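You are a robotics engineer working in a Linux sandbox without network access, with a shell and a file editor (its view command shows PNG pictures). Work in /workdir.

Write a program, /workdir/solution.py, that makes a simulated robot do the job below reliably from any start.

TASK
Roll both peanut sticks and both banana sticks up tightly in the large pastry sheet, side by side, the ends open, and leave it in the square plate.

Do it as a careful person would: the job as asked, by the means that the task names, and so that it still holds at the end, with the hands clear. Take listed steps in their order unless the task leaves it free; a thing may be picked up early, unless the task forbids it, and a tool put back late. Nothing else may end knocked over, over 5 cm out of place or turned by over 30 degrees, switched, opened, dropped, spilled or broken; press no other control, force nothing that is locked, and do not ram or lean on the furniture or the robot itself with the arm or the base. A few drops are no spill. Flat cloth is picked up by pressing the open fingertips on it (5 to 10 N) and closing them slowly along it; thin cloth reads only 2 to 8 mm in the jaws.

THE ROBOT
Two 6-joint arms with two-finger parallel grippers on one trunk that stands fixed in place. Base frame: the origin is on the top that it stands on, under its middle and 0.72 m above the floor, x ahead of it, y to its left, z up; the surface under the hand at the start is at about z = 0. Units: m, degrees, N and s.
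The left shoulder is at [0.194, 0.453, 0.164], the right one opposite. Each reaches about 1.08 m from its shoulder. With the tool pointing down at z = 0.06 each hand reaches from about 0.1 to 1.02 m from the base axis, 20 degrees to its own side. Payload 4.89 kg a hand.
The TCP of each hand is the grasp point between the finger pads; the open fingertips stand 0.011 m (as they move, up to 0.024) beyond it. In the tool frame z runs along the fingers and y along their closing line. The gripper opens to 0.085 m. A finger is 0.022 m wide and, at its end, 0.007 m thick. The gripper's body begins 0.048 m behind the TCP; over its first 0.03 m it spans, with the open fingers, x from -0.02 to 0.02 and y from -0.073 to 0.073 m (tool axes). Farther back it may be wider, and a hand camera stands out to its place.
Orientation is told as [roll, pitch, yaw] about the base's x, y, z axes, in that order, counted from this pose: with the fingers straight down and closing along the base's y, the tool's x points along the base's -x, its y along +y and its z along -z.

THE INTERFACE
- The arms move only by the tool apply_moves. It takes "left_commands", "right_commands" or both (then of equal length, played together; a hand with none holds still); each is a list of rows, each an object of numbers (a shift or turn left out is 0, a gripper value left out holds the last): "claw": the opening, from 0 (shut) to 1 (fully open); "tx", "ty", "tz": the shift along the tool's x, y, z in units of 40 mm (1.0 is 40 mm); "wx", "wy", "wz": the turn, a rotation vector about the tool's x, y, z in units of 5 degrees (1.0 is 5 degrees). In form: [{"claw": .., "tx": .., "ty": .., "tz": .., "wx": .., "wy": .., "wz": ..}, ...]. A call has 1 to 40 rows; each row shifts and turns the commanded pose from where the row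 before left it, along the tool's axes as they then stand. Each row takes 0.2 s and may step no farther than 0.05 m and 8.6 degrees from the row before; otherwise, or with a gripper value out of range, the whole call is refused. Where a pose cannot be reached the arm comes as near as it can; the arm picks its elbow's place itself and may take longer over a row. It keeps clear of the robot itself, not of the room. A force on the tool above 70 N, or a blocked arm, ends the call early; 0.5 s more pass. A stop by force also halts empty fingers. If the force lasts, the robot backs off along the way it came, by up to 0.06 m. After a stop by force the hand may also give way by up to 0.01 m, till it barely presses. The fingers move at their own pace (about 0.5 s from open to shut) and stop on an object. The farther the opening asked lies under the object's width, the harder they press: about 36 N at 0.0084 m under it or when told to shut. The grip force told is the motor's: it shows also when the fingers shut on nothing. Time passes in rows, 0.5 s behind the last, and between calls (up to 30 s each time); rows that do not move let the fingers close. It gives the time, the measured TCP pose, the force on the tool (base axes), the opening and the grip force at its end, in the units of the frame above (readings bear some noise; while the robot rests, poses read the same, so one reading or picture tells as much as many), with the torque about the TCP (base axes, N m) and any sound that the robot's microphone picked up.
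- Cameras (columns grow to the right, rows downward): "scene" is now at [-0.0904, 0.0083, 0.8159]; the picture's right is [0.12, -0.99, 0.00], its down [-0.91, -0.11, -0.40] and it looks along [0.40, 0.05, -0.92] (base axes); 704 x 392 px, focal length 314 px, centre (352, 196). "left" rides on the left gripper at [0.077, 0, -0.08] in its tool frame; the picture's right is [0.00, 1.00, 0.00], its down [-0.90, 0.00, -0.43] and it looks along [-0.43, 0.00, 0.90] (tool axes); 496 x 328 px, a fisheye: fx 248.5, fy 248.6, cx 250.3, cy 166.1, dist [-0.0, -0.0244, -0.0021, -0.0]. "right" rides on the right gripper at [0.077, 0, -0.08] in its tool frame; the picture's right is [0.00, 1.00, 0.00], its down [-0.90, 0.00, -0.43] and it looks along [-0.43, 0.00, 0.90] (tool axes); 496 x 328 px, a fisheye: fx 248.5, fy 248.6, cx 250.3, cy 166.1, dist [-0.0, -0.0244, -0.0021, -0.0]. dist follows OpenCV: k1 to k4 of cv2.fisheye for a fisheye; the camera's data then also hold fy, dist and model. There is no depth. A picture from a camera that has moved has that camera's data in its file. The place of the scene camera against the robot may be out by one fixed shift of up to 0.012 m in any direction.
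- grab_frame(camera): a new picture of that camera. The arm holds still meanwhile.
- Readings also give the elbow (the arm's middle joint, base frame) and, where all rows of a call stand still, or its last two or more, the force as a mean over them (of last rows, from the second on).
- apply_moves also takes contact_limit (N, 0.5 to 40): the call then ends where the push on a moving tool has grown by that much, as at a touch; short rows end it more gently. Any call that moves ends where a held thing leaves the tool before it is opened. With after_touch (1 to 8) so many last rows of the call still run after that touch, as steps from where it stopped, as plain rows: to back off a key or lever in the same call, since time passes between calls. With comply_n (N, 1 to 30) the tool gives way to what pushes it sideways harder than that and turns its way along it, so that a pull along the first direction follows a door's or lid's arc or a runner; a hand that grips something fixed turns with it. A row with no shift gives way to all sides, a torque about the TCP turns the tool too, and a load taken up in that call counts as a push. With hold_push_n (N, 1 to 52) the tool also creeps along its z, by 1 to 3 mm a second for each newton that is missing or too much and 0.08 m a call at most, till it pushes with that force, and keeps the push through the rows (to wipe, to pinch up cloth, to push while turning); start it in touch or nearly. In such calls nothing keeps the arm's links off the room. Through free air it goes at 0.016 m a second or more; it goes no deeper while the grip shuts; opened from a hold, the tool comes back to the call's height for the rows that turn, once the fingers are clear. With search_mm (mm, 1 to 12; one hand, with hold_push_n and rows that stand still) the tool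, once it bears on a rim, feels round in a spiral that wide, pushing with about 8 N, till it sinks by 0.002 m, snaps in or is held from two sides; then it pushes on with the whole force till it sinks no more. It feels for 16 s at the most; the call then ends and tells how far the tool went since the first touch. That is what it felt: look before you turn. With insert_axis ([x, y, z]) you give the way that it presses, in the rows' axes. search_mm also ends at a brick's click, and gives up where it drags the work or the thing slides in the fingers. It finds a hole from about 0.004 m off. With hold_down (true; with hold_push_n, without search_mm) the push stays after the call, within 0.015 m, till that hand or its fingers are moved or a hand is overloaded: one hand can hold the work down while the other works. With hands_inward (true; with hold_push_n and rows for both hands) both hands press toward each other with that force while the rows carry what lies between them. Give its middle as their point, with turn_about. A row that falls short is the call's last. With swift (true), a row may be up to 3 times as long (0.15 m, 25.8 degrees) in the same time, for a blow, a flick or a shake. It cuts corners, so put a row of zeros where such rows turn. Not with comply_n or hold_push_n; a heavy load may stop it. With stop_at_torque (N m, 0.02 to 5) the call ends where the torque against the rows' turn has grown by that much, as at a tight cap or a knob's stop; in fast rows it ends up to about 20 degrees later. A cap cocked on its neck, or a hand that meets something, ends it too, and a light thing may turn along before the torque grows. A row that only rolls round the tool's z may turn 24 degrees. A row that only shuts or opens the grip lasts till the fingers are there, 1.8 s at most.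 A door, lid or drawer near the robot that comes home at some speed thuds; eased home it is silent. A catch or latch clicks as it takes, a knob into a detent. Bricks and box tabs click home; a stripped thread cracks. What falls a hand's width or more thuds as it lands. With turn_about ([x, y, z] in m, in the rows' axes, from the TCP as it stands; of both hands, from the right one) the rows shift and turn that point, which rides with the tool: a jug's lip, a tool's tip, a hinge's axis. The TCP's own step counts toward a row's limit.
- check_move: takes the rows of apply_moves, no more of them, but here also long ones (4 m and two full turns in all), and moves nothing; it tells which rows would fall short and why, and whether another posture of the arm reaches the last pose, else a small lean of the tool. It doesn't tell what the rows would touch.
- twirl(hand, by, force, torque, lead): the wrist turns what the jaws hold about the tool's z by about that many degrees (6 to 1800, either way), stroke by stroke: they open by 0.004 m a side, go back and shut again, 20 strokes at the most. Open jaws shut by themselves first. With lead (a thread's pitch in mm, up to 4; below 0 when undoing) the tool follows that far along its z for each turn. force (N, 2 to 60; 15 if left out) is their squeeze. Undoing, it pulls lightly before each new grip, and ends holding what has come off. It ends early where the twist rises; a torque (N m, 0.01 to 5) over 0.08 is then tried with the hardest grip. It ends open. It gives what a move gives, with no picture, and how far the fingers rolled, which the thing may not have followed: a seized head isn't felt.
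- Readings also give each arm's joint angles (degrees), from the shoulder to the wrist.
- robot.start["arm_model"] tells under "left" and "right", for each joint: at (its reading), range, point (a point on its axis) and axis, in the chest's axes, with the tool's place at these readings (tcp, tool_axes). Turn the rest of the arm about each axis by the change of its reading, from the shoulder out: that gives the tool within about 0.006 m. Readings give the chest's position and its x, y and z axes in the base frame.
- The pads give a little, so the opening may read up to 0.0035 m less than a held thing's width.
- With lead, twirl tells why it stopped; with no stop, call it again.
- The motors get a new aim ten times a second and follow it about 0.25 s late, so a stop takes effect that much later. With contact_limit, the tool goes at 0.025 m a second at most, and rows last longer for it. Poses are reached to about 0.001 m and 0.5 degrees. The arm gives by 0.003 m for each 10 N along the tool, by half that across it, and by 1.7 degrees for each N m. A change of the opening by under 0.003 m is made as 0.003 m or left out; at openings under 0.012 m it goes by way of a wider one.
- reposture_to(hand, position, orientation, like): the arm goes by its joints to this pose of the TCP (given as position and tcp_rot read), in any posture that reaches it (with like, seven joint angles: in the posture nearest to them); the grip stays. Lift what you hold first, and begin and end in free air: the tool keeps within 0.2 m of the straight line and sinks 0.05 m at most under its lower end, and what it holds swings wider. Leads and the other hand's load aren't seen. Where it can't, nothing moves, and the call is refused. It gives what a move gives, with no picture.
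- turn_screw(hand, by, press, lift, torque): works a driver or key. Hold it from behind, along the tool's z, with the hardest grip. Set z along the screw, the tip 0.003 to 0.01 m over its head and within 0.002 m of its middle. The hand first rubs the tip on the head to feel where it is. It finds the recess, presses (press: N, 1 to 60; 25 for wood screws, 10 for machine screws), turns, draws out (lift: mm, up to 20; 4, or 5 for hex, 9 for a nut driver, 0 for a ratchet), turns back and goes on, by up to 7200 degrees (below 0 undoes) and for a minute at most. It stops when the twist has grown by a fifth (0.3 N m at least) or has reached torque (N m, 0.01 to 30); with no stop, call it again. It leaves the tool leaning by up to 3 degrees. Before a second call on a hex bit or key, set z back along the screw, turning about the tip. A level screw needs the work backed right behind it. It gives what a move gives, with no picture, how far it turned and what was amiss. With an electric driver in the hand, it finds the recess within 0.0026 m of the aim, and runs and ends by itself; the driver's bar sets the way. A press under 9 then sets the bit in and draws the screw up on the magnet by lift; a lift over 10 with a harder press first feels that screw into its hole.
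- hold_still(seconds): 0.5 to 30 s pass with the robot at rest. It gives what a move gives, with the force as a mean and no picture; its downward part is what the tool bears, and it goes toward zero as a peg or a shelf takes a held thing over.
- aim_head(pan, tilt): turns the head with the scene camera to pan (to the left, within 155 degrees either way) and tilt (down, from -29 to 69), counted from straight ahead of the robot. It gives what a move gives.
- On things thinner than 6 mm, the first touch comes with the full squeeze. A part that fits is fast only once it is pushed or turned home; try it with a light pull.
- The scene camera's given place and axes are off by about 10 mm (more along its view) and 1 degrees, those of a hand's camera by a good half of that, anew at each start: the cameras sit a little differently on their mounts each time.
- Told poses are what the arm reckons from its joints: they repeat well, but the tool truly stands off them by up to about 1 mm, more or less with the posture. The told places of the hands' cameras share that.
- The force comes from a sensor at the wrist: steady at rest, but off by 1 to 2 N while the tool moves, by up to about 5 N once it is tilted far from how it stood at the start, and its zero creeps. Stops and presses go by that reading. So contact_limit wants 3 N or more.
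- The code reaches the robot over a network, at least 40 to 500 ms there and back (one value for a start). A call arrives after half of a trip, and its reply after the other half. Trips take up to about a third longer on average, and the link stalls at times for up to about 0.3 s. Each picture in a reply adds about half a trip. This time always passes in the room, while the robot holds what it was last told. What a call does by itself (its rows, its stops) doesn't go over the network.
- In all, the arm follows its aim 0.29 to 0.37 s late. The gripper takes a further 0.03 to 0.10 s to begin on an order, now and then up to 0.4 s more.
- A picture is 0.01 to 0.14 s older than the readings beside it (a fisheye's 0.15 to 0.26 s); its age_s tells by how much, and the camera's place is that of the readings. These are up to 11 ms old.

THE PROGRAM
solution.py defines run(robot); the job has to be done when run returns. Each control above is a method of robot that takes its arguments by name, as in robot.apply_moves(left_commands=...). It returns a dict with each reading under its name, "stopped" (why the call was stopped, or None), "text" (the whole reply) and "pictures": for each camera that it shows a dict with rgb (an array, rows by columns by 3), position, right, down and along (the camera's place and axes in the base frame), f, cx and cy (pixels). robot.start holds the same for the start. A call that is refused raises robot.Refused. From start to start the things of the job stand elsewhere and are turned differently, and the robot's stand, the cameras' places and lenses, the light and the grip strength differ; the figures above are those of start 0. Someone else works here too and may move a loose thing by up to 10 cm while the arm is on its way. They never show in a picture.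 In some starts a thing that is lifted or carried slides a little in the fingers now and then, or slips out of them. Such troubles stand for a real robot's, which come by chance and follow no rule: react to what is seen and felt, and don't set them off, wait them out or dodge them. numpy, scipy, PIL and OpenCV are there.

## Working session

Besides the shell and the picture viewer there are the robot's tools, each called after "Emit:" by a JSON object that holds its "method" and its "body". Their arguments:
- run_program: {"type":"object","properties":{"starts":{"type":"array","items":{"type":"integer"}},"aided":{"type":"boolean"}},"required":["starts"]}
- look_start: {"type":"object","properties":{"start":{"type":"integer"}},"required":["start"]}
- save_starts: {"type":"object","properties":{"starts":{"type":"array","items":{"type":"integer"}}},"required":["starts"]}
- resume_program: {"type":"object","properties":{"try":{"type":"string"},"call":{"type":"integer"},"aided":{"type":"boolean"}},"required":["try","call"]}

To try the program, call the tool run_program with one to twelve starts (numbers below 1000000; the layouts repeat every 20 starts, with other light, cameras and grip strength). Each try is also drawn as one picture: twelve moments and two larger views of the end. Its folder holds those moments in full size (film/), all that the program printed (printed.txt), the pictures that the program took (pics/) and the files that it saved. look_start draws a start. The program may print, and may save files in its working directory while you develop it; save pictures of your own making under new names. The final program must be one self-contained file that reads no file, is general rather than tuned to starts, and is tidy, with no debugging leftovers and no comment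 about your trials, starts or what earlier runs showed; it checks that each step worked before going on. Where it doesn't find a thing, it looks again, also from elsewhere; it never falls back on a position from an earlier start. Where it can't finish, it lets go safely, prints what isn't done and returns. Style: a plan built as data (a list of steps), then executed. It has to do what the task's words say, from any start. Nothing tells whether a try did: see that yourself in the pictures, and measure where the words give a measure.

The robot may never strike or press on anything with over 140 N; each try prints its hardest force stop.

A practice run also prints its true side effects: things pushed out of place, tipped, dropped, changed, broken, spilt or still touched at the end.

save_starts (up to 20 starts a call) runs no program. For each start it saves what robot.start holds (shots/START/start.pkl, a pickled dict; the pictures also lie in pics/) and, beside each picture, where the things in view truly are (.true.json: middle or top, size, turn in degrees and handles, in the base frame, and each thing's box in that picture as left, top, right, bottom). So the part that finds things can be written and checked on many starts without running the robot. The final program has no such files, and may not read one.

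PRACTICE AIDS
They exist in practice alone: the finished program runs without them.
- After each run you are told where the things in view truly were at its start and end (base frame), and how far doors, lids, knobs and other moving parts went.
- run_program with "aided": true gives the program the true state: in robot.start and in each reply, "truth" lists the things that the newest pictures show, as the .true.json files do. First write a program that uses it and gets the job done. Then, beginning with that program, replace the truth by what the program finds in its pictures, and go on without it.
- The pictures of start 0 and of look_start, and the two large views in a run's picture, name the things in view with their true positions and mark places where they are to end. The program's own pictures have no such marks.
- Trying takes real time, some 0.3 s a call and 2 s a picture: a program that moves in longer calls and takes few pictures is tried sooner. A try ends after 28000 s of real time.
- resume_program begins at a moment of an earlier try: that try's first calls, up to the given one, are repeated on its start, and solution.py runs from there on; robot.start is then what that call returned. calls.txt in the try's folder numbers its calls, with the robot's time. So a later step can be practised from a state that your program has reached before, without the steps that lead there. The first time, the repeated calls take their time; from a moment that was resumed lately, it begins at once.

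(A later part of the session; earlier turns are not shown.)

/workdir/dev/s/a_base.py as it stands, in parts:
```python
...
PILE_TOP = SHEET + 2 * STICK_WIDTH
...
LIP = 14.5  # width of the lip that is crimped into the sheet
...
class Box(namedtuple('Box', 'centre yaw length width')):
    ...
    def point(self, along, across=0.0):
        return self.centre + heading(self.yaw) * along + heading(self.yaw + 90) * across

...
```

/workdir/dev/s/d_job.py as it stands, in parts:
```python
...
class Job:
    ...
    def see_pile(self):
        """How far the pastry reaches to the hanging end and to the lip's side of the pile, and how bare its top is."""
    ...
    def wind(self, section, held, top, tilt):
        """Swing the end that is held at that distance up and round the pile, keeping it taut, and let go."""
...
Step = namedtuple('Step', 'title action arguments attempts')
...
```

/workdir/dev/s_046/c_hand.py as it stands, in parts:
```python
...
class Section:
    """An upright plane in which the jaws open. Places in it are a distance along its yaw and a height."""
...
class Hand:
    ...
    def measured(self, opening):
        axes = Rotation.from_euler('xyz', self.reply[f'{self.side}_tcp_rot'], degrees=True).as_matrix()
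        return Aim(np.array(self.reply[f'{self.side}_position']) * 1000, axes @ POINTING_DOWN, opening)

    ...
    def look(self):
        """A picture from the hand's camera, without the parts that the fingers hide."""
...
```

```bash
cd /workdir; cat dev/s/hook.py; cat dev/l.sh; cat dev/b.sh; cat dev/r.py; cat dev/sum.py; ls runs | tail -20
```

```text
# ======== development hooks
import builtins, pickle, sys, traceback, time
_LOG = open('log.txt', 'w')
np.set_printoptions(suppress=True, precision=1, linewidth=200)
def _log(*a): builtins.print(*a, file=_LOG, flush=True)
def print(*a): _log('!!', *a); builtins.print(*a)
def _who(): 
    f = sys._getframe(2); o = []
    while f and f.f_code.co_name not in ('carry_out', 'run') and len(o) < 9:
        if not f.f_code.co_name.startswith(('_', '<')): o.append(f.f_code.co_name)
        f = f.f_back
    return o[0] + ('<' + o[-1] if len(o) > 1 else '') if o else ''
def _fmt(v):
    if isinstance(v, Box): return f'B({v.centre[0]:.1f},{v.centre[1]:.1f},{v.centre[2]:.0f} y{v.yaw:.1f} {v.length:.1f}x{v.width:.1f})'
    if isinstance(v, (list, tuple)): return '[' + ' '.join(map(_fmt, v)) + ']'
    if isinstance(v, np.ndarray): return str(v) if v.size < 9 else f'<{len(v)}>'
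    if isinstance(v, (float, np.floating)): return f'{v:.2f}'
    return str(v)
class _Spy:
    def __init__(s, r): s._r = r; s.n = 0; s.start = r.start; s.Refused = r.Refused; s.truth = None
    def __getattr__(s, name):
        f = getattr(s._r, name)
        def call(**k):
            L = f(**k); s.n += 1
            if name == 'apply_moves':
                h = 'left' if 'left_commands' in k else 'right'
                extra = {a: b for a, b in k.items() if 'commands' not in a}
                _log(f"[{s.n}] {sys._getframe(2).f_code.co_name} {h[0]}{len(k[h+'_commands'])} t={L['time_s']} p={np.array(L[h+'_position'])*1000} r={L[h+'_tcp_rot']} F={L[h+'_contact_force']} w={L[h+'_width']*1000:.1f} g={L[h+'_finger_force']}", (L['stopped'] or '')[:110], *[l[:200] for l in L['text'].split('\n') if 'short by' in l or 'sound' in l])
            elif name == 'check_move':
                if 'every row is in reach' not in L['text']: _log(f'[{s.n}] check<{sys._getframe(2).f_code.co_name}', L['text'][:130].replace('\n', ' '))
            elif name == 'grab_frame':
                s.truth = L.get('truth')
                T = s.truth.get('things') if isinstance(s.truth, dict) else s.truth
                o = []
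                for t in T or []:
                    if t['name'].endswith('stick'): o.append(f"{t['name'][0]}{np.array(t['centre'])*1000}y{t['yaw']:.0f}" + (f"/{t['tilt']}" if t['tilt'] > 4 else ''))
                    if t['name'].endswith('sheet'): o.append(str(np.round(np.array(t['own_corners']) * 1000).astype(int).tolist()).replace(' ', ''))
                _log(f'[{s.n}] pic', *o)
            return L
        return call
_look = Hand.look
def _look2(self):
    v = _look(self); name = f"v{self.robot.n:03d}_{_job.step}"
    cv2.imwrite(name + '.png', v.picture['rgb'][:, :, ::-1]); pickle.dump((v.picture, self.mount, v.hidden, self.robot.truth), open(name + '.pkl', 'wb'))
    return v
Hand.look = _look2
_search = Job.search
def _search2(self, what, *a):
    r = _search(self, what, *a); _log('    seen', what, _fmt(r)); return r
Job.search = _search2
_carry = carry_out
def carry_out(job, step):
    global _job
    _job = job; job.step = step.action.__name__
    _log('==', step.title, 'call', job.robot.n)
    pickle.dump({k: (tuple(v) if isinstance(v, Box) else v) for k, v in dict(vars(job), mount=job.hand.mount).items() if k not in ('robot', 'hand')}, open(f'state{job.robot.n:03d}.pkl', 'wb'))
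    r = _carry(job, step)
    if job.step == 'survey': _log('    mount', job.hand.mount, _fmt(job.board), _fmt(job.plate))
    if job.step == 'find_filling': _log('    places', job.stick_places)
    if job.step == 'choose_landing': _log('    landing', _fmt(job.landing))
    return r
_run = run
def run(robot):
    try:
        _run(_Spy(robot))
        h = _job.hand
        if _job.roll is not None and _job.step == 'inspect' and _job.in_plate(_job.roll):
            _job.step = 'endview'; az = nearest(_job.roll.yaw, 123); d = heading(az)
            aim = Aim(raised(_job.roll.centre + d * 90, 90), turn(np.cross(UP, d), 20) @ pointing(az + 180))
            if h.reaches(aim): h.look_from(aim)
    except Exception:
        _log(traceback.format_exc()); raise
#!/bin/bash
# l.sh RUN [pattern]: condensed log
grep -v look_from /workdir/runs/$1/log.txt | sed -E 's/ t=[0-9.]+//; s/ +/ /g; s/\[ /[/g; s/, /,/g; s/\.\]/]/g; s/\. / /g' | awk '{ if ($2=="pic") { k=$0; sub(/^[^ ]+ /,"",k); if (k==last) next; last=k } print }' | cut -c1-${2:-200}
#!/bin/bash
# b.sh [final]: build solution.py
cd /workdir/dev/s; if [ "$1" = final ]; then cat a_base.py b_vision.py c_hand.py d_job.py; else cat a_base.py b_vision.py c_hand.py d_job.py hook.py "$@"; fi > ../../solution.py
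python3 -m py_compile ../../solution.py && (python3 -m pyflakes ../../solution.py 2>/dev/null; wc -l ../../solution.py; date)
# r.py RUN CALL [extra files]: build solution.py so that it resumes at the step that was running at that call
import sys, re, base64, subprocess, pickle
run, call = sys.argv[1], int(sys.argv[2])
titles = []; best = None
for l in open(f'/workdir/runs/{run}/log.txt'):
    m = re.match(r'== (.*) call (\d+)', l)
    if m and int(m[2]) <= call: best = (m[1], int(m[2]))
blob = base64.b64encode(open(f'/workdir/runs/{run}/state{best[1]:03d}.pkl', 'rb').read()).decode()
open('/workdir/dev/s/_resume.py', 'w').write(f'''
import base64
_init = Job.__init__
def _init2(self, robot):
    _init(self, robot); robot.n = {call}
    for k, v in pickle.loads(base64.b64decode("{blob}")).items():
        if k == 'mount': self.hand.mount = v
        else: setattr(self, k, Box(*v) if isinstance(v, tuple) and len(v) == 4 else v)
Job.__init__ = _init2
PLAN = PLAN[[s.title for s in PLAN].index({best[0]!r}):]
''')
print(best)
subprocess.run(['/workdir/dev/b.sh', '_resume.py', *sys.argv[3:]])
# sum.py RUN...: per run, the state of the roll at each look after the outer flap, from the truth
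import sys, re, glob, pickle, numpy as np
np.set_printoptions(suppress=True, precision=0, linewidth=200)
for d in sys.argv[1:]:
    L = open(d + '/log.txt').read().split('\n')
    slides = sum('slide_sheet' in l for l in L) // 3
    print('##', d, 'slides', slides, 'regrips', sum(' squeeze ' in l for l in L), [l[3:90] for l in L if l.startswith('!!') or 'stopped' in l][:6])
    fs = sorted(glob.glob(d + '/v*.pkl'))
    fs = [f for f in fs if 'close_roll' in f or 'outer' in f][-1:] + [f for f in fs if 'serve' in f]
    for f in fs:
        T = pickle.load(open(f, 'rb'))[3]
        if not T: continue
        T = T.get('things') if isinstance(T, dict) else T
        S = [t for t in T if t['name'].endswith('stick')]; sh = [t for t in T if t['name'].endswith('sheet')]
        if not sh or not S: continue
        C = np.array(sh[0]['own_corners']) * 1000; m = np.array(sh[0]['centre']) * 1000
        y = np.radians(S[0]['yaw']); u = np.array([np.cos(y), np.sin(y), 0]); u *= np.sign(u[0]); v = np.array([-u[1], u[0], 0])
        P = np.array([t['centre'] for t in S]) * 1000; o = P.mean(0); o = o + u * ((C.mean(0) - o) @ u)
        if len(S) == 4: loc = lambda p: np.round([(p - o) @ u, (p - o) @ v, p[2] - o[2]]).astype(int).tolist()
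        else: loc = lambda p: np.round([(p - o) @ u, (p - o) @ v, p[2]]).astype(int).tolist()
        print('  ', f.split('/')[-1][:9], 'sticks', str([loc(p) for p in P]).replace(' ', ''), 'corners', str([loc(p)[1:] for p in C]).replace(' ', ''))
046_start309
046_start310
046_start312
046_start4
047_start312
048_start306
049_start15
049_start306
049_start312
049_start402
049_start408
049_start416
049_start417
049_start419
050_start402
050_start408
050_start416
050_start417
050_start422
050_start435
```

```bash
cd /workdir; dev/l.sh 050_start435 230 | sed -n '/press the sticks together/,/wind the outer/p'
```

```text
== press the sticks together call 72
[73] clasp_pile l2 p=[232.1 -15.4 71.8] r=[0.0,-0.2,-14.6] F=[0.1,0.2,0.1] w=45.1 g=0.0 
[74] descend l8 p=[232.4 -15.8 33.6] r=[-0.1,-0.2,-14.5] F=[-0.1,0.8,0.4] w=45.1 g=0.5 
[75] clasp_pile l2 p=[231.1 -16 34.3] r=[-0.1,-0.2,-15.1] F=[0.4,0.2,0.1] w=36.3 g=0.0 
[76] squeeze l3 p=[231.1 -16 34.3] r=[-0.1,-0.2,-15.1] F=[0.3,0.1,-0.4] w=33.2 g=4.0 
[77] clasp_pile l7 p=[231.1 -15.9 82.3] r=[-0.1,-0.2,-15.1] F=[0.0,0.5,0.0] w=38.7 g=0.1 
== wind the inner flap round the sticks call 77
[80] pic [[307,47,30],[195,75,29],[143,-106,7],[263,-138,8]] p[234 -8 17]y-15 p[228 -24 17]y-15 b[235 -5 34]y-15/45 b[228 -25 33]y-15
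 seen the sheet's end 75.63
[81] pinch_lip l11 p=[251 55.2 34.9] r=[0.0,-0.1,-15.1] F=[0.7,0.1,-0.2] w=1.1 g=43.4 
[83] wind l15 p=[223.9 -45.5 61.5] r=[60.0,-0.2,-15.1] F=[0.1,1.4,-1.1] w=1.1 g=43.4 
[84] wind l12 p=[226.2 -35.3 99.7] r=[0.1,-0.4,-15.1] F=[0.3,0.6,-0.3] w=14.1 g=0.0 
[87] pic [[307,47,31],[194,78,27],[143,-106,7],[263,-138,8]] p[234 -7 17]y-15 p[228 -24 17]y-15 b[235 -4 34]y-15/45 b[228 -25 33]y-15
 seen the pastry [95.45 75.38 0.91]
!! Could not wind the inner flap round the sticks: the inner flap does not lie over the sticks.
[88] let_go l4 p=[243.3 -18.8 148.9] r=[0.2,0.4,-15.1] F=[-0.3,0.0,-0.1] w=85.1 g=0.0 
 seen the sheet's end 82.28
[92] pinch_lip l11 p=[250.1 56 35.2] r=[0.2,0.4,-15.1] F=[-0.3,0.6,-0.4] w=1.1 g=43.9 
[94] wind l15 p=[223.7 -45.9 61.7] r=[59.7,-0.1,-14.7] F=[-0.1,1.2,-1.8] w=1.1 g=43.9 
[95] wind l12 p=[226.9 -34.9 99.9] r=[-0.2,-0.1,-14.7] F=[-0.5,-0.1,-0.1] w=14.1 g=0.0 
[98] pic [[306,46,34],[198,68,37],[143,-106,7],[263,-138,8]] p[234 -6 17]y-15 p[228 -24 17]y-15 b[241 14 17]y-18/180 b[228 -25 33]y-15
 seen the pastry [95.58 75.26 0.97]
!! Could not wind the inner flap round the sticks: the inner flap does not lie over the sticks.
[99] let_go l4 p=[242.3 -19.3 148.5] r=[-0.1,-0.1,-14.7] F=[-0.1,0.5,-0.5] w=84.7 g=0.0 
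 seen the sheet's end 81.15
[103] pinch_lip l11 p=[251.2 54.8 35.2] r=[-0.1,0.0,-14.8] F=[-0.5,0.4,-0.2] w=1.1 g=43.7 
[105] wind l15 p=[223 -45.2 62.1] r=[59.8,-0.2,-15.0] F=[0.2,0.9,-2.4] w=1.1 g=43.5 
[106] wind l12 p=[226.2 -35.1 100.5] r=[-0.1,-0.1,-14.8] F=[0.3,-0.1,0.0] w=14.1 g=0.1 
[109] pic [[291,-23,23],[180,1,23],[143,-106,7],[263,-138,8]] p[233 -14 17]y-16 p[226 -31 17]y-16 b[237 3 18]y-16/135 b[226 -32 33]y-16
 seen the pastry [95.96 38.61 0.93]
!! Could not wind the inner flap round the sticks: the inner flap does not lie over the sticks.
[110] let_go l4 p=[242.7 -18.2 148.6] r=[0.2,0.1,-14.8] F=[0.2,0.2,-0.1] w=85.1 g=0.0 
 seen the sheet's end 40.96
[114] clasp_roll l4 p=[233.7 -4.6 64.8] r=[0.0,0.1,-14.8] F=[0.2,0.6,0.4] w=70.4 g=0.0 
[115] descend l8 p=[234.6 -5.8 27.8] r=[0.1,-0.1,-14.9] F=[-0.2,-0.3,-0.1] w=70.4 g=0.7 
[116] clasp_roll l8 p=[231.8 -16.2 34.3] r=[0.2,-0.1,-15.2] F=[0.7,0.6,-0.6] w=38.1 g=0.3 
[117] release_roll l6 p=[232.3 -14.7 78.6] r=[0.2,-0.2,-15.2] F=[0.4,0.5,-0.5] w=60.1 g=0.0 
[120] pic [[287,-27,24],[186,7,45],[142,-106,6],[263,-138,7]] p[234 -8 17]y-14 p[228 -24 17]y-14/90 b[231 -6 34]y-18/45 b[228 -23 33]y-18/90
 seen the pastry [95.89 30.85 1.00]
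== wind the outer flap round them call 120
```

```bash
cd /workdir; python3 dev/sum.py runs/050_*
```

```text
## runs/050_start402 slides 4 regrips 6 ['] slide_sheet l3 t=84.0 p=[246.4  17.   61.3] r=[-0.2, -0.1, -0.2] F=[0.0, -0.2, -0.2] ', 'The roll lies in the plate.']
   v117_clos sticks [[0,8,-8],[-2,-8,-8],[0,8,8],[-2,-8,8]] corners [[-17,13],[-21,9],[24,10],[26,11]]
   v133_serv sticks [[3,8,-8],[0,-8,-8],[2,8,8],[-1,-9,8]] corners [[-16,14],[-16,11],[23,7],[20,4]]
   v139_serv sticks [[2,8,-9],[-1,-8,-9],[2,8,8],[-2,-9,9]] corners [[-17,14],[-16,12],[24,6],[19,6]]
   v144_serv sticks [[2,8,-8],[0,-8,-8],[2,8,8],[0,-8,8]] corners [[-17,13],[-18,11],[23,8],[20,5]]
## runs/050_start408 slides 3 regrips 4 ['The roll lies in the plate.']
   v111_clos sticks [[-3,9,-8],[-3,-9,-8],[-3,9,8],[-2,-8,8]] corners [[-13,15],[-13,15],[34,-1],[32,-2]]
   v127_serv sticks [[-3,9,-8],[-3,-9,-8],[-3,9,8],[-2,-9,8]] corners [[-8,16],[-8,16],[29,-6],[25,-9]]
   v133_serv sticks [[-3,9,-8],[-2,-8,-8],[-4,8,8],[-2,-8,8]] corners [[-9,16],[-11,16],[26,-6],[24,-6]]
   v138_serv sticks [[-2,8,-8],[-3,-8,-8],[-2,8,8],[-3,-8,8]] corners [[-9,16],[-10,16],[25,-9],[24,-9]]
## runs/050_start416 slides 3 regrips 4 ['The roll lies in the plate.']
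   v108_clos sticks [[1,8,-8],[1,-8,-8],[-1,9,8],[-1,-8,8]] corners [[-17,14],[-15,14],[28,8],[27,8]]
   v124_serv sticks [[2,9,-8],[1,-9,-8],[0,8,8],[0,-9,8]] corners [[-4,18],[1,19],[27,2],[26,3]]
   v130_serv sticks [[1,9,-8],[1,-8,-8],[-1,8,8],[-2,-9,8]] corners [[-4,16],[1,18],[28,-2],[23,2]]
   v135_serv sticks [[1,8,-8],[1,-8,-8],[-1,8,8],[-2,-8,8]] corners [[-5,16],[1,18],[29,1],[27,5]]
## runs/050_start417 slides 3 regrips 4 ['The roll lies in the plate.']
   v109_clos sticks [[-1,8,-8],[-1,-8,-8],[-1,8,8],[-1,-9,8]] corners [[-15,15],[-12,15],[32,0],[31,1]]
   v125_serv sticks [[-1,9,-8],[-1,-9,-8],[-1,9,8],[-1,-9,8]] corners [[-3,16],[-5,15],[26,-6],[26,-8]]
   v131_serv sticks [[0,8,-9],[-2,-8,-8],[0,8,8],[-2,-8,8]] corners [[-4,16],[-1,18],[28,-9],[22,-10]]
   v136_serv sticks [[-1,8,-8],[-2,-8,-8],[-1,8,8],[-2,-8,8]] corners [[-4,16],[-2,17],[29,-6],[27,-7]]
## runs/050_start422 slides 3 regrips 4 ['The roll lies in the plate.']
   v116_clos sticks [[2,8,-8],[2,-9,-8],[3,8,8],[3,-8,8]] corners [[-15,16],[-16,14],[31,2],[32,3]]
   v132_serv sticks [[1,8,-8],[1,-8,-8],[2,8,8],[2,-8,8]] corners [[-12,16],[-12,13],[30,-5],[24,-8]]
   v138_serv sticks [[1,8,-9],[1,-8,-8],[2,8,8],[2,-8,8]] corners [[-13,15],[-13,15],[29,-8],[20,-10]]
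   v143_serv sticks [[2,8,-8],[1,-8,-8],[3,8,8],[2,-9,8]] corners [[-13,16],[-13,13],[32,-4],[22,-8]]
## runs/050_start435 slides 2 regrips 4 ['Could not wind the inner flap round the sticks: the inner flap does not lie over the st', 'Could not wind the inner flap round the sticks: the inner flap does not lie over the st', 'Could not wind the inner flap round the sticks: the inner flap does not lie over the st', 'The roll lies in the plate.']
   v134_clos sticks [[4,8,-8],[-6,-9,-8],[1,9,9],[-6,-9,8]] corners [[9,1],[7,18],[37,14],[27,-1]]
   v150_serv sticks [[9,9,-8],[-6,-8,-8],[5,8,9],[-6,-9,8]] corners [[16,-1],[11,17],[24,-9],[23,-9]]
   v156_serv sticks [[11,8,-10],[-5,-8,-10],[5,8,9],[-6,-8,10]] corners [[24,3],[12,20],[30,-3],[27,-7]]
   v161_serv sticks [[11,8,-8],[-4,-8,-8],[4,8,9],[-7,-8,8]] corners [[20,-6],[13,16],[35,-5],[28,-9]]
```

```bash
cd /workdir; for r in 050_start402 050_start408 050_start416 050_start417 050_start422; do dev/l.sh $r 230 | sed -n '/wind the inner/,/wind the outer/p' | grep -v '^==' ; echo; done; dev/l.sh 050_start435 200 | sed -n '/lay the sheet across/,/lay the peanut/p'
```

```text
[94] pic [[307,80,22],[189,74,28],[186,-108,8],[311,-107,8]] p[249 2 17]y0 p[247 -15 17]y0 b[248 2 33]y0 b[247 -15 33]y0
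 seen the sheet's end 76.01
[95] pinch_lip l11 p=[245.2 66.5 34.8] r=[0.0,0.3,0.4] F=[0.0,0.1,0.9] w=1.2 g=28.5 
[97] wind l15 p=[246.5 -38.6 62.4] r=[59.7,0.0,0.1] F=[-0.5,2.5,4.2] w=1.2 g=28.3 
[98] wind l12 p=[246.4 -27.2 99.7] r=[0.1,-0.2,0.4] F=[-0.8,-0.3,0.6] w=13.9 g=0.1 
[101] pic [[309,-25,36],[191,-29,34],[186,-108,8],[311,-107,8]] p[249 2 17]y1 p[247 -15 17]y0 b[248 2 33]y1 b[247 -15 33]y0
 seen the pastry [89.04 24.01 0.00]

[86] pic [[310,141,25],[193,143,30],[176,-44,8],[301,-51,8]] p[244 71 17]y-3 p[243 54 17]y-3 b[244 71 33]y-4 b[244 54 33]y-4
 seen the sheet's end 74.93
[87] pinch_lip l11 p=[250.7 136.3 35.9] r=[0.1,0.1,-3.3] F=[0.2,0.0,0.2] w=1.1 g=41.9 
[89] wind l15 p=[244.8 32 62.1] r=[59.7,0.1,-3.4] F=[-3.1,-0.7,-1.7] w=1.1 g=41.8 
[90] wind l12 p=[245.3 42.9 100.5] r=[-0.1,0.0,-3.4] F=[0.5,0.0,-0.3] w=14.1 g=0.0 
[93] pic [[305,43,39],[185,50,39],[176,-44,8],[301,-51,8]] p[244 71 17]y-3 p[243 54 17]y-3 b[244 71 33]y-4 b[244 54 33]y-4
 seen the pastry [95.36 23.72 0.02]

[86] pic [[323,84,24],[210,97,24],[183,-93,8],[307,-106,7]] p[258 10 17]y-7 p[256 -7 17]y-7 b[256 10 33]y-7 b[254 -7 33]y-7
 seen the sheet's end 74.30
[87] pinch_lip l11 p=[264.9 74.5 35.5] r=[0.2,0.1,-6.9] F=[-0.2,0.5,-0.3] w=1.2 g=38.6 
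[89] wind l15 p=[252.5 -29.1 62.1] r=[60.0,0.1,-6.8] F=[1.8,1.1,-1.5] w=1.2 g=39.0 
[90] wind l12 p=[253.8 -18.7 100.3] r=[-0.2,-0.1,-6.9] F=[0.7,0.2,0.0] w=14.4 g=0.0 
[93] pic [[309,-25,37],[196,-10,38],[183,-93,8],[307,-106,7]] p[258 10 17]y-7 p[256 -7 17]y-7 b[256 10 33]y-7 b[254 -7 33]y-7
 seen the pastry [87.26 24.69 0.00]

[86] pic [[313,80,26],[196,84,30],[179,-103,8],[304,-111,8]] p[248 11 17]y-4 p[247 -5 17]y-4 b[248 11 33]y-4 b[247 -5 33]y-4
 seen the sheet's end 76.63
[87] pinch_lip l11 p=[252.9 76.6 34.8] r=[0.1,-0.1,-3.8] F=[-0.1,0.5,0.5] w=1.0 g=24.8 
[89] wind l15 p=[245.5 -27.9 62.8] r=[60.0,-0.2,-3.9] F=[-2.6,1.9,1.1] w=1.0 g=24.7 
[90] wind l12 p=[246.2 -16.5 100.9] r=[0.0,-0.1,-3.7] F=[-0.3,-0.1,-0.4] w=13.6 g=0.0 
[93] pic [[306,-17,39],[187,-9,38],[179,-103,8],[304,-111,8]] p[248 11 17]y-3 p[247 -5 17]y-4 b[248 11 33]y-3 b[247 -5 33]y-4
 seen the pastry [95.24 24.09 0.00]

[92] pic [[309,85,21],[187,83,23],[187,-112,7],[312,-111,8]] p[250 7 17]y0 p[250 -9 17]y0 b[251 7 33]y0 b[251 -9 33]y0
 seen the sheet's end 74.99
[93] pinch_lip l11 p=[249.6 73 35.9] r=[0.3,0.1,0.1] F=[-0.3,-0.3,-0.1] w=1.7 g=24.9 
[95] wind l15 p=[249.8 -30.5 61.4] r=[60.4,0.1,0.1] F=[-3.7,-0.4,-2.6] w=1.7 g=25.0 
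[96] wind l12 p=[249.4 -20.1 99.9] r=[0.5,0.1,0.0] F=[-0.9,-0.5,-0.2] w=14.3 g=0.0 
[99] pic [[309,-19,39],[188,-19,37],[187,-111,8],[312,-110,8]] p[250 7 17]y0 p[250 -9 17]y0 b[251 8 33]y0 b[251 -9 33]y0
 seen the pastry [95.05 23.00 0.00]

== lay the sheet across the board call 21
 seen the spread sheet [B(235.7,-13.4,8 y-16.6 203.0x199.3) B(235.7,-13.3,8 y163.4 207.4x123.4) False]
[25] slide_sheet l15 p=[240.4 -21.2 29.7] r=[0.1,-0.1,-106.5] F=[-1.1,1.3,4.1] w=50.4 g=0.4 
[26] slide_sheet l15 p=[240.8 -21.6 29.7] r=[0.0,-0.2,-10.5] F=[0.1,0.9,5.9] w=50.4 g=0.4 
[27] slide_sheet l3 p=[239.9 -20.5 68.2] r=[0.0,-0.2,-9.8] F=[0.3,0.4,-0.6] w=50.4 g=0.1 
[30] pic [[152,-111,6],[274,-138,8],[316,56,8],[193,82,8]] p[243 294 12]y0 p[243 253 12]y0 b[243 212 12]y0 b[243 171 12]y0
 seen the spread sheet [B(235.6,-13.1,8 y-16.7 203.0x199.3) B(234.0,-27.7,8 y258.0 197.9x123.1) False]
== crimp a lip into the hanging end call 30
[31] scoop l7 p=[212.8 -127 34.6] r=[20.0,0.4,-11.8] F=[0.1,1.5,-0.4] w=22.0 g=0.0 
[32] scoop l14 p=[213 -126.4 35.7] r=[34.8,0.2,-11.7] F=[-0.1,0.8,-1.2] w=1.1 g=44.1 
[33] crimp_lip l11 p=[216.3 -109.8 33.1] r=[0.0,0.4,-11.8] F=[-0.9,1.1,2.7] w=1.1 g=44.1 
[34] crimp_lip l7 p=[216.2 -109.7 83.6] r=[0.0,0.4,-11.8] F=[-0.2,0.0,-0.4] w=26.0 g=0.0 
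[37] pic [[158,-104,30],[272,-127,29],[316,56,8],[193,83,8]] p[243 294 12]y0 p[243 253 12]y0 b[243 212 12]y0 b[243 171 12]y0
 seen the spread sheet [B(235.3,-13.2,8 y-16.7 203.0x199.3) B(234.8,-23.4,8 y258.1 189.5x123.1) True]
== turn the sheet round call 37
 seen the spread sheet [B(235.4,-13.2,8 y-16.7 203.0x199.3) B(234.9,-23.5,8 y258.2 189.3x123.0) True]
[41] slide_sheet l7 p=[231.9 -26.9 29.9] r=[-0.1,0.4,-11.9] F=[-1.1,1.3,6.7] w=50.4 g=0.8 
[42] slide_sheet l24 p=[231.7 -27 29.7] r=[0.0,-0.3,157.0] F=[-0.4,1.2,5.5] w=50.4 g=1.1 
[43] slide_sheet l3 p=[232.9 -26.1 68.8] r=[0.1,0.2,156.3] F=[-0.3,0.2,-1.1] w=50.4 g=0.0 
[46] pic [[307,47,30],[195,75,29],[143,-106,7],[263,-138,8]] p[243 294 12]y0 p[243 253 12]y0 b[243 212 12]y0 b[243 171 12]y0
 seen the spread sheet [B(235.5,-13.2,8 y-16.7 203.0x199.3) B(227.5,-30.8,8 y75.1 188.8x123.2) True]
== lay the peanut sticks on the sheet call 46
```

```bash
cd /workdir; ls runs/050_start435/ | grep png | tr '\n' ' '; cat dev/side.py; cat dev/lip.py
```

```text
film.png v006_survey.png v009_survey.png v012_survey.png v015_survey.png v018_survey.png v021_find_filling.png v024_lay_sheet.png v030_lay_sheet.png v037_crimp_lip.png v040_lay_sheet.png v046_lay_sheet.png v049_lay_pair.png v059_lay_pair.png v062_lay_pair.png v072_lay_pair.png v080_wind_inner_flap.png v087_wind_inner_flap.png v091_wind_inner_flap.png v098_wind_inner_flap.png v102_wind_inner_flap.png v109_wind_inner_flap.png v113_wind_inner_flap.png v120_wind_inner_flap.png v123_wind_outer_flap.png v131_wind_outer_flap.png v134_close_roll.png v147_choose_landing.png v150_serve.png v156_serve.png v161_serve.png v164_endview.png import sys, cv2, numpy as np, os
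# side.py out cols x0 x1 y0 y1 scale files (pictures are turned upright)
out, cols = sys.argv[1], int(sys.argv[2]); x0,x1,y0,y1=map(int,sys.argv[3:7]); sc=float(sys.argv[7])
ims=[]
for f in sys.argv[8:]:
    im=cv2.imread(f)
    if im is None: continue
    im=im[::-1,::-1][y0:y1,x0:x1]
    im=cv2.resize(im,None,fx=sc,fy=sc,interpolation=cv2.INTER_CUBIC)
    cv2.putText(im,os.path.basename(f)[:-4],(4,16),0,0.55,(0,255,255),2)
    ims.append(im)
while len(ims)%cols: ims.append(ims[0]*0)
cv2.imwrite(out,np.vstack([np.hstack(ims[i:i+cols]) for i in range(0,len(ims),cols)]))
import glob,pickle,numpy as np,re,sys
for d in sys.argv[1:]:
    L=open(d+'/log.txt').read().split('\n')
    i=next(k for k,l in enumerate(L) if l.startswith('== crimp'))
    def corners(l): return np.array(eval(re.search(r'\[\[.*\]\]',l)[0]),float)
    pre=[l for l in L[:i] if ' pic [[' in l][-1]; seen=[l for l in L[:i] if 'the spread sheet' in l][-1]
    b=re.findall(r'B\(([-\d.]+),([-\d.]+),8 y([-\d.]+) ([\d.]+)x([\d.]+)\)',seen); b,s=[np.array(x,float) for x in b]
    v=np.array([-np.sin(np.radians(b[2])),np.cos(np.radians(b[2]))])
    C=corners(pre); k=np.argsort(C[:,:2]@v)[:2]
    over=-(C[k,:2]-b[:2])@v-100
    u=np.array([np.cos(np.radians(s[2])),np.sin(np.radians(s[2]))]); e=s[:2]-u*s[3]/2
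    err=(C[k,:2].mean(0)-e)@u
    sc=[l for l in L[i:] if 'scoop l14' in l][0]
    post=[l for l in L[i:] if ' pic [[' in l][0]
    j=next(k for k,l in enumerate(L) if l.startswith('== wind the inner')); late=[l for l in L[j:] if ' pic [[' in l][0]
    pl=[l for l in L[j:] if 'pinch_lip' in l][0]
    print(d[5:], 'over',over.round(0),'z',C[k,2],'len',s[3],'true-seen %.1f'%err, re.search(r'w=\S+ g=\S+',sc)[0],'lip',corners(post)[k,2],'late',corners(late)[k,2],re.search(r'w=\S+',pl)[0])
```

```bash
cd /workdir; R=runs/050_start435; python3 dev/side.py /tmp/a.png 3 60 436 40 328 1.3 $R/v046_lay_sheet.png $R/v080_wind_inner_flap.png $R/v087_wind_inner_flap.png $R/v098_wind_inner_flap.png $R/v109_wind_inner_flap.png runs/050_start417/v086_wind_inner_flap.png; python3 dev/lip.py runs/050_* runs/049_* 2>&1 | tail -20
```

```text
050_start402 over [13.  5.] z [7. 8.] len 198.4 true-seen 1.8 w=1.2 g=28.7 lip [26. 30.] late [22. 28.] w=1.2
050_start408 over [12. 11.] z [8. 8.] len 196.8 true-seen -0.5 w=1.1 g=41.9 lip [26. 30.] late [25. 30.] w=1.1
050_start416 over [16.  9.] z [7. 8.] len 196.8 true-seen -0.5 w=1.2 g=38.6 lip [23. 24.] late [24. 24.] w=1.2
050_start417 over [12.  7.] z [8. 8.] len 198.2 true-seen 0.4 w=1.0 g=24.7 lip [30. 26.] late [30. 26.] w=1.0
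050_start422 over [19.  5.] z [4. 8.] len 197.4 true-seen 197.8 w=1.7 g=25.1 lip [23. 20.] late [23. 21.] w=1.7
050_start435 over [18.  9.] z [6. 8.] len 197.9 true-seen 198.0 w=1.1 g=44.1 lip [30. 29.] late [30. 29.] w=1.1
049_start15 over [15.  5.] z [7. 8.] len 197.6 true-seen 197.2 w=1.2 g=44.4 lip [26. 25.] late [26. 24.] w=1.2
049_start306 over [13. 13.] z [7. 8.] len 198.7 true-seen 198.3 w=1.2 g=34.0 lip [29. 33.] late [22. 32.] w=1.2
049_start312 over [17.  8.] z [6. 8.] len 197.0 true-seen 0.1 w=1.3 g=24.4 lip [29. 25.] late [28. 25.] w=1.3
049_start402 over [11.  7.] z [8. 8.] len 197.2 true-seen 1.5 w=0.0 g=22.1 lip [15. 15.] late [17. 18.] w=1.2
049_start408 over [14.  9.] z [7. 8.] len 196.3 true-seen -0.6 w=1.5 g=42.2 lip [17. 20.] late [19. 21.] w=1.5
049_start416 over [14. 12.] z [7. 7.] len 196.9 true-seen -0.4 w=1.2 g=39.0 lip [20. 20.] late [13. 18.] w=0.0
049_start417 over [14.  8.] z [7. 8.] len 198.0 true-seen 0.7 w=1.0 g=25.3 lip [27. 24.] late [27. 24.] w=1.0
049_start419 over [11. 11.] z [8. 8.] len 197.3 true-seen 196.6 w=1.4 g=31.7 lip [26. 27.] late [26. 27.] w=1.4
```

View /tmp/a.png

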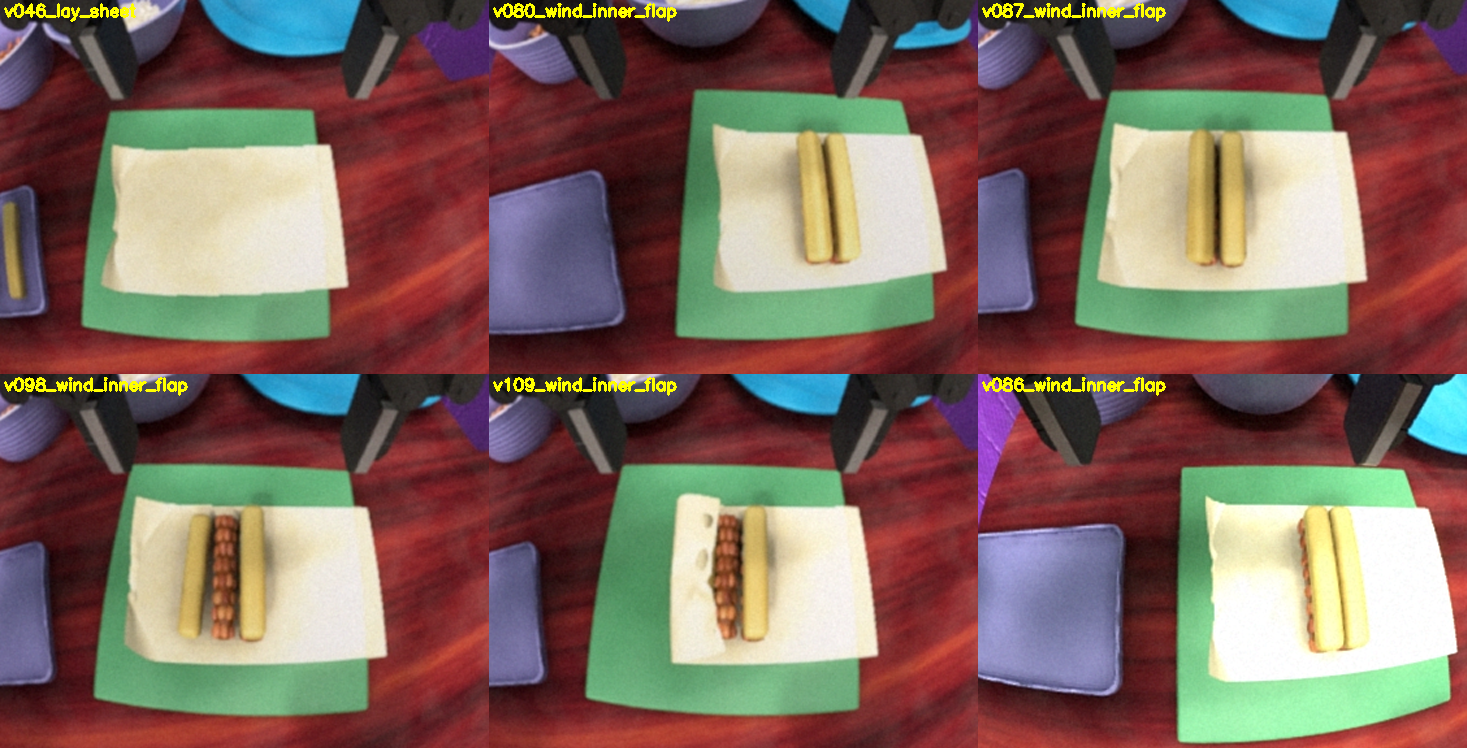

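```bash
cd /workdir; ls runs/050_start416/*.png runs/050_start402/*.png | xargs -n1 basename | tr '\n' ' '; for r in 050_start416 050_start402; do dev/l.sh $r 200 | sed -n '/crimp a lip/,/lay the peanut/p' | grep -E 'seen|pic|slide_sheet l.*(stop|short)'; done
```

```text
film.png v006_survey.png v009_survey.png v012_survey.png v015_survey.png v018_survey.png v021_find_filling.png v024_lay_sheet.png v030_lay_sheet.png v037_crimp_lip.png v040_lay_sheet.png v046_lay_sheet.png v052_lay_sheet.png v058_lay_sheet.png v061_lay_pair.png v071_lay_pair.png v074_lay_pair.png v084_lay_pair.png v094_wind_inner_flap.png v101_wind_inner_flap.png v104_wind_outer_flap.png v114_wind_outer_flap.png v117_close_roll.png v130_choose_landing.png v133_serve.png v139_serve.png v144_serve.png v147_endview.png film.png v006_survey.png v009_survey.png v012_survey.png v015_survey.png v018_survey.png v021_find_filling.png v024_lay_sheet.png v030_lay_sheet.png v037_crimp_lip.png v040_lay_sheet.png v046_lay_sheet.png v052_lay_sheet.png v055_lay_pair.png v065_lay_pair.png v068_lay_pair.png v078_lay_pair.png v086_wind_inner_flap.png v093_wind_inner_flap.png v096_wind_outer_flap.png v105_wind_outer_flap.png v108_close_roll.png v121_choose_landing.png v124_serve.png v130_serve.png v135_serve.png v138_endview.png [37] pic [[193,-94,23],[306,-101,24],[323,94,8],[198,100,8]] p[243 294 12]y0 p[243 253 12]y0 b[243 212 12]y0 b[243 171 12]y0
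 seen the spread sheet [B(255.1,11.6,8 y-5.8 203.7x199.6) B(255.6,3.8,8 y267.2 186.4x123.6) True]
 seen the spread sheet [B(255.2,11.5,8 y-5.8 203.7x199.6) B(255.6,3.3,8 y267.5 185.5x123.6) True]
[46] pic [[311,96,22],[198,89,23],[212,-106,5],[336,-90,8]] p[243 294 12]y0 p[243 253 12]y0 b[243 212 12]y0 b[243 171 12]y0
 seen the spread sheet [B(255.3,11.6,8 y-5.8 203.7x199.6) B(262.1,-9.0,8 y97.2 179.6x122.9) True]
[52] pic [[323,84,24],[210,96,23],[183,-93,8],[307,-106,7]] p[243 294 12]y0 p[243 253 12]y0 b[243 212 12]y0 b[243 171 12]y0
 seen the spread sheet [B(255.1,11.5,8 y-5.8 203.7x199.6) B(254.6,-9.6,8 y83.4 180.8x123.0) True]
[37] pic [[194,-107,26],[310,-95,30],[304,92,8],[180,85,8]] p[244 286 12]y3 p[246 245 12]y3 b[248 204 12]y3 b[251 163 12]y3
 seen the spread sheet [B(246.6,-0.1,8 y-0.1 202.6x198.9) B(246.6,-7.7,8 y273.8 190.2x122.7) True]
 seen the spread sheet [B(246.6,-0.3,8 y-0.1 202.6x198.9) B(246.7,-7.7,8 y273.8 190.3x122.8) True]
[46] pic [[304,82,24],[187,72,29],[190,-116,6],[315,-110,8]] p[244 286 12]y3 p[246 245 12]y3 b[248 204 12]y3 b[251 163 12]y3
 seen the spread sheet [B(246.7,-0.6,8 y-0.0 202.6x198.9) B(247.3,-20.9,8 y92.2 187.8x121.3) True]
[49] slide_sheet l3 p=[246.4 17 61.3] r=[-0.2,-0.1,-0.2] F=[0.0,-0.2,-0.2] w=50.8 g=0.0 stopped in row 3 (left hand): the held thing left the tool; the commanded pose is now the measured one
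[52] pic [[307,80,21],[189,74,27],[185,-106,8],[310,-105,8]] p[244 286 12]y3 p[246 245 12]y3 b[248 204 12]y3 b[251 163 12]y3
 seen the spread sheet [B(246.1,-0.3,8 y-0.0 202.6x198.9) B(246.2,-18.1,8 y90.0 179.0x122.9) True]
[58] pic [[307,80,21],[189,74,27],[186,-108,8],[311,-107,8]] p[244 286 12]y3 p[246 245 12]y3 b[248 204 12]y3 b[251 163 12]y3
 seen the spread sheet [B(246.6,-0.0,8 y-0.0 202.6x198.9) B(246.5,-18.8,8 y90.4 181.0x122.9) True]
```

```bash
cd /workdir; A=runs/050_start416; B=runs/050_start402; python3 dev/side.py /tmp/a.png 4 100 400 60 328 1.25 $A/v037_crimp_lip.png $A/v046_lay_sheet.png $A/v052_lay_sheet.png $A/v086_wind_inner_flap.png $B/v046_lay_sheet.png $B/v052_lay_sheet.png $B/v058_lay_sheet.png $B/v094_wind_inner_flap.png
```

```text
(no output)
```

View /tmp/a.png

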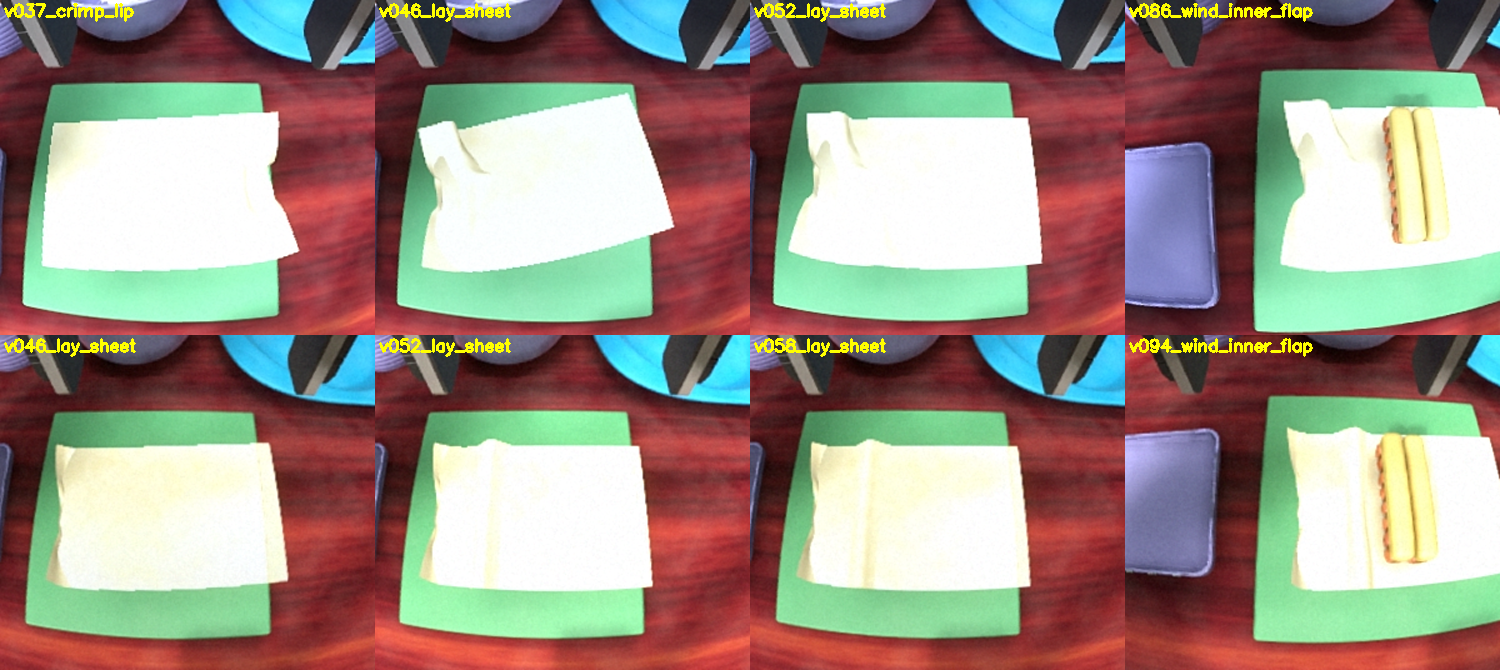

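```bash
cd /workdir; cat > dev/s/x1.py <<'EOF'

def _probe(job):
    hand = job.hand
    hand.aim = hand.measured(0)
    section = Section(job.pile.point(0, 88), job.pile.yaw - 90)
    mv = hand.move
    def move(*way, **k):
        if len(way) > 8:
            mv(*way[:7]); hand.look(); mv(*way[7:11]); hand.look(); mv(*way[11:]); hand.look()
        else:
            for a in way:
                mv(a); hand.look()
        return True
    hand.move = move
    job.wind(section, LIP, PILE_TOP, 0)
    hand.move = mv
    job.see_pile()
PLAN = [Step('probe', _probe, (), 1)]
EOF
python3 dev/r.py 050_start435 81 x1.py
```

```text
1231 ../../solution.py
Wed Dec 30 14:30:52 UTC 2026
('wind the inner flap round the sticks', 77)
```

Emit:
{"method": "resume_program", "body": {"try": "050_start435", "call": 81, "aided": true}}

```text
start 435: the program ran to its end; ended at 136 s after 18 calls; force stops 0; side effects: none; picture: runs/051_start435/film.png
truly, at the start (base frame, m): plate top [0.48, -0.201, 0.004], turned 90.0 degrees; large pastry sheet middle [0.235, -0.013, 0.008], its own corners [[0.158, 0.075, 0.008], [0.122, -0.045, 0.008], [0.312, -0.102, 0.008], [0.348, 0.018, 0.008]], 100% lying open; peanut stick middle [0.243, 0.294, 0.012], turned 0.0 degrees; peanut stick middle [0.243, 0.253, 0.012], turned 0.0 degrees; banana stick middle [0.243, 0.212, 0.012], turned 0.0 degrees; banana stick middle [0.243, 0.171, 0.012], turned 0.0 degrees; wide bowl middle [0.462, 0.023, 0.041], turned 90.0 degrees; pastry wrapper middle [0.498, 0.038, 0.01], its own corners [[0.517, 0.018, 0.02], [0.508, 0.061, 0.027], [0.481, 0.057, 0.004], [0.481, 0.012, 0.004]], 93% lying open; pastry wrapper middle [0.483, 0.01, 0.011], its own corners [[0.51, -0.009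, 0.022], [0.496, 0.035, 0.009], [0.455, 0.027, 0.008], [0.466, -0.011, 0.01]], 100% lying open; peanut roll middle [0.619, 0.031, 0.009], turned 106.0 degrees; pastry wrapper middle [0.48, 0.016, 0.009], its own corners [[0.514, -0.002, 0.023], [0.493, 0.041, 0.008], [0.448, 0.034, 0.006], [0.462, -0.008, 0.008]], 100% lying open; pastry wrapper middle [0.484, 0.023, 0.008], its own corners [[0.517, 0.007, 0.022], [0.499, 0.046, 0.011], [0.452, 0.038, 0.006], [0.464, -0.001, 0.008]], 100% lying open; pastry wrapper middle [0.475, -0.001, 0.008], its own corners [[0.499, -0.017, 0.019], [0.501, 0.021, 0.006], [0.445, 0.015, 0.005], [0.454, -0.022, 0.01]], 100% lying open; pastry wrapper middle [0.469, 0.016, 0.01], its own corners [[0.505, 0.012, 0.014], [0.477, 0.047, 0.006], [0.435, 0.021, 0.006], [0.457, -0.016, 0.01]], 100% lying open; pastry wrapper middle [0.481, 0.027, 0.007], its own corners [[0.516, 0.016, 0.02], [0.495, 0.056, 0.012], [0.445, 0.035, 0.005], [0.463, 0.0, 0.008]], 100% lying open; pastry wrapper middle [0.466, 0.003, 0.009], its own corners [[0.494, -0.014, 0.015], [0.487, 0.025, 0.008], [0.439, 0.019, 0.005], [0.443, -0.019, 0.01]], 100% lying open
truly, at the end (base frame, m): plate top [0.48, -0.201, 0.004], turned 90.0 degrees; large pastry sheet middle [0.228, -0.027, 0.009], its own corners [[0.308, 0.048, 0.03], [0.194, 0.075, 0.029], [0.143, -0.106, 0.007], [0.263, -0.138, 0.008]], 99% lying open; peanut stick middle [0.234, -0.007, 0.017], turned -15.0 degrees; peanut stick middle [0.228, -0.024, 0.017], turned -15.0 degrees; banana stick middle [0.235, -0.004, 0.034], turned -15.0 degrees; banana stick middle [0.228, -0.025, 0.033], turned -15.0 degrees; rolling board middle [0.235, -0.013, 0.004], turned -107.0 degrees; wide bowl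 middle [0.462, 0.023, 0.041], turned 90.0 degrees; pastry wrapper middle [0.469, 0.016, 0.01], its own corners [[0.505, 0.012, 0.014], [0.477, 0.047, 0.006], [0.435, 0.021, 0.006], [0.457, -0.016, 0.01]], 100% lying open; pastry wrapper middle [0.48, 0.016, 0.009], its own corners [[0.514, -0.002, 0.023], [0.493, 0.041, 0.008], [0.448, 0.034, 0.006], [0.462, -0.008, 0.008]], 100% lying open; pastry wrapper middle [0.483, 0.01, 0.011], its own corners [[0.51, -0.009, 0.022], [0.496, 0.035, 0.009], [0.455, 0.027, 0.008], [0.466, -0.011, 0.01]], 100% lying open; pastry wrapper middle [0.481, 0.027, 0.007], its own corners [[0.516, 0.016, 0.02], [0.495, 0.056, 0.012], [0.445, 0.035, 0.005], [0.463, 0.0, 0.008]], 100% lying open; pastry wrapper middle [0.484, 0.023, 0.008], its own corners [[0.517, 0.007, 0.022], [0.499, 0.046, 0.011], [0.452, 0.038, 0.006], [0.464, -0.001, 0.008]], 100% lying open; filling tray middle [0.243, 0.232, 0.006], turned -90.0 degrees; pastry wrapper middle [0.498, 0.038, 0.01], its own corners [[0.517, 0.018, 0.02], [0.508, 0.061, 0.027], [0.481, 0.057, 0.004], [0.481, 0.012, 0.004]], 93% lying open; ribbed bowl middle [0.47, 0.179, 0.041], turned 90.0 degrees
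The roll lies in the plate.
```

```bash
cd /workdir; dev/b.sh; dev/l.sh 051_start435 220; ls runs/051_start435/*.png
```

```text
1203 ../../solution.py
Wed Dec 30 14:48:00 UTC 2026
== probe call 81
[83] move l7 p=[235.1 1.6 91 ] r=[0.1,-0.1,-15.1] F=[0.7,0.5,-0.2] w=1.1 g=43.6 
[84] pic [[284,-30,75],[176,-8,65],[143,-106,7],[263,-138,8]] p[234 -8 17]y-15 p[228 -24 17]y-15 b[235 -5 34]y-15/45 b[228 -25 33]y-15
[85] move l4 p=[228.6 -27.7 83.7] r=[30.1,0.0,-14.5] F=[0.3,1.3,-1.0] w=1.1 g=43.6 
[86] pic [[282,-47,61],[175,-22,44],[143,-106,7],[263,-138,8]] p[234 -7 17]y-15 p[228 -24 17]y-15 b[235 -5 34]y-15/44 b[228 -25 33]y-15
[87] move l4 p=[224.4 -45.2 61.5] r=[60.2,0.0,-14.8] F=[0.4,1.0,-1.7] w=1.1 g=43.5 
[88] pic [[282,-52,44],[170,-21,35],[143,-106,7],[263,-138,8]] p[234 -7 17]y-15 p[228 -24 17]y-15 b[235 -5 34]y-15/43 b[228 -25 33]y-15
[89] move l1 p=[224.8 -44.6 64.6] r=[60.3,0.0,-14.8] F=[0.4,0.3,-2.1] w=5.9 g=0.1 
[90] pic [[308,48,30],[194,75,30],[143,-106,7],[263,-138,8]] p[234 -7 17]y-15 p[228 -24 17]y-15 b[235 -4 34]y-15/45 b[228 -25 33]y-15
[91] move l1 p=[223.8 -42 67.5] r=[59.7,0.1,-14.8] F=[0.4,0.4,-2.5] w=14.1 g=0.0 
[92] pic [[308,48,30],[194,75,29],[143,-106,7],[263,-138,8]] p[234 -7 17]y-15 p[228 -24 17]y-15 b[235 -4 34]y-15/45 b[228 -25 33]y-15
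[93] move l3 p=[221.8 -51.5 79.3] r=[55.0,0.3,-14.8] F=[0.2,0.7,-2.4] w=14.1 g=0.0 
[95] move l7 p=[226.2 -33.9 100.3] r=[-0.1,0.0,-14.7] F=[0.5,0.3,-0.6] w=14.1 g=0.1 
 seen the pastry [94.61 75.89 0.94]
!! The roll lies in the plate.
runs/051_start435/film.png
runs/051_start435/v084__probe.png
runs/051_start435/v086__probe.png
runs/051_start435/v088__probe.png
runs/051_start435/v090__probe.png
runs/051_start435/v092__probe.png
runs/051_start435/v094__probe.png
runs/051_start435/v096__probe.png
runs/051_start435/v099__probe.png
```

```bash
cd /workdir; R=runs/051_start435; python3 dev/side.py /tmp/a.png 2 100 400 20 260 2 $R/v084__probe.png $R/v086__probe.png $R/v088__probe.png $R/v090__probe.png
```

```text
(no output)
```

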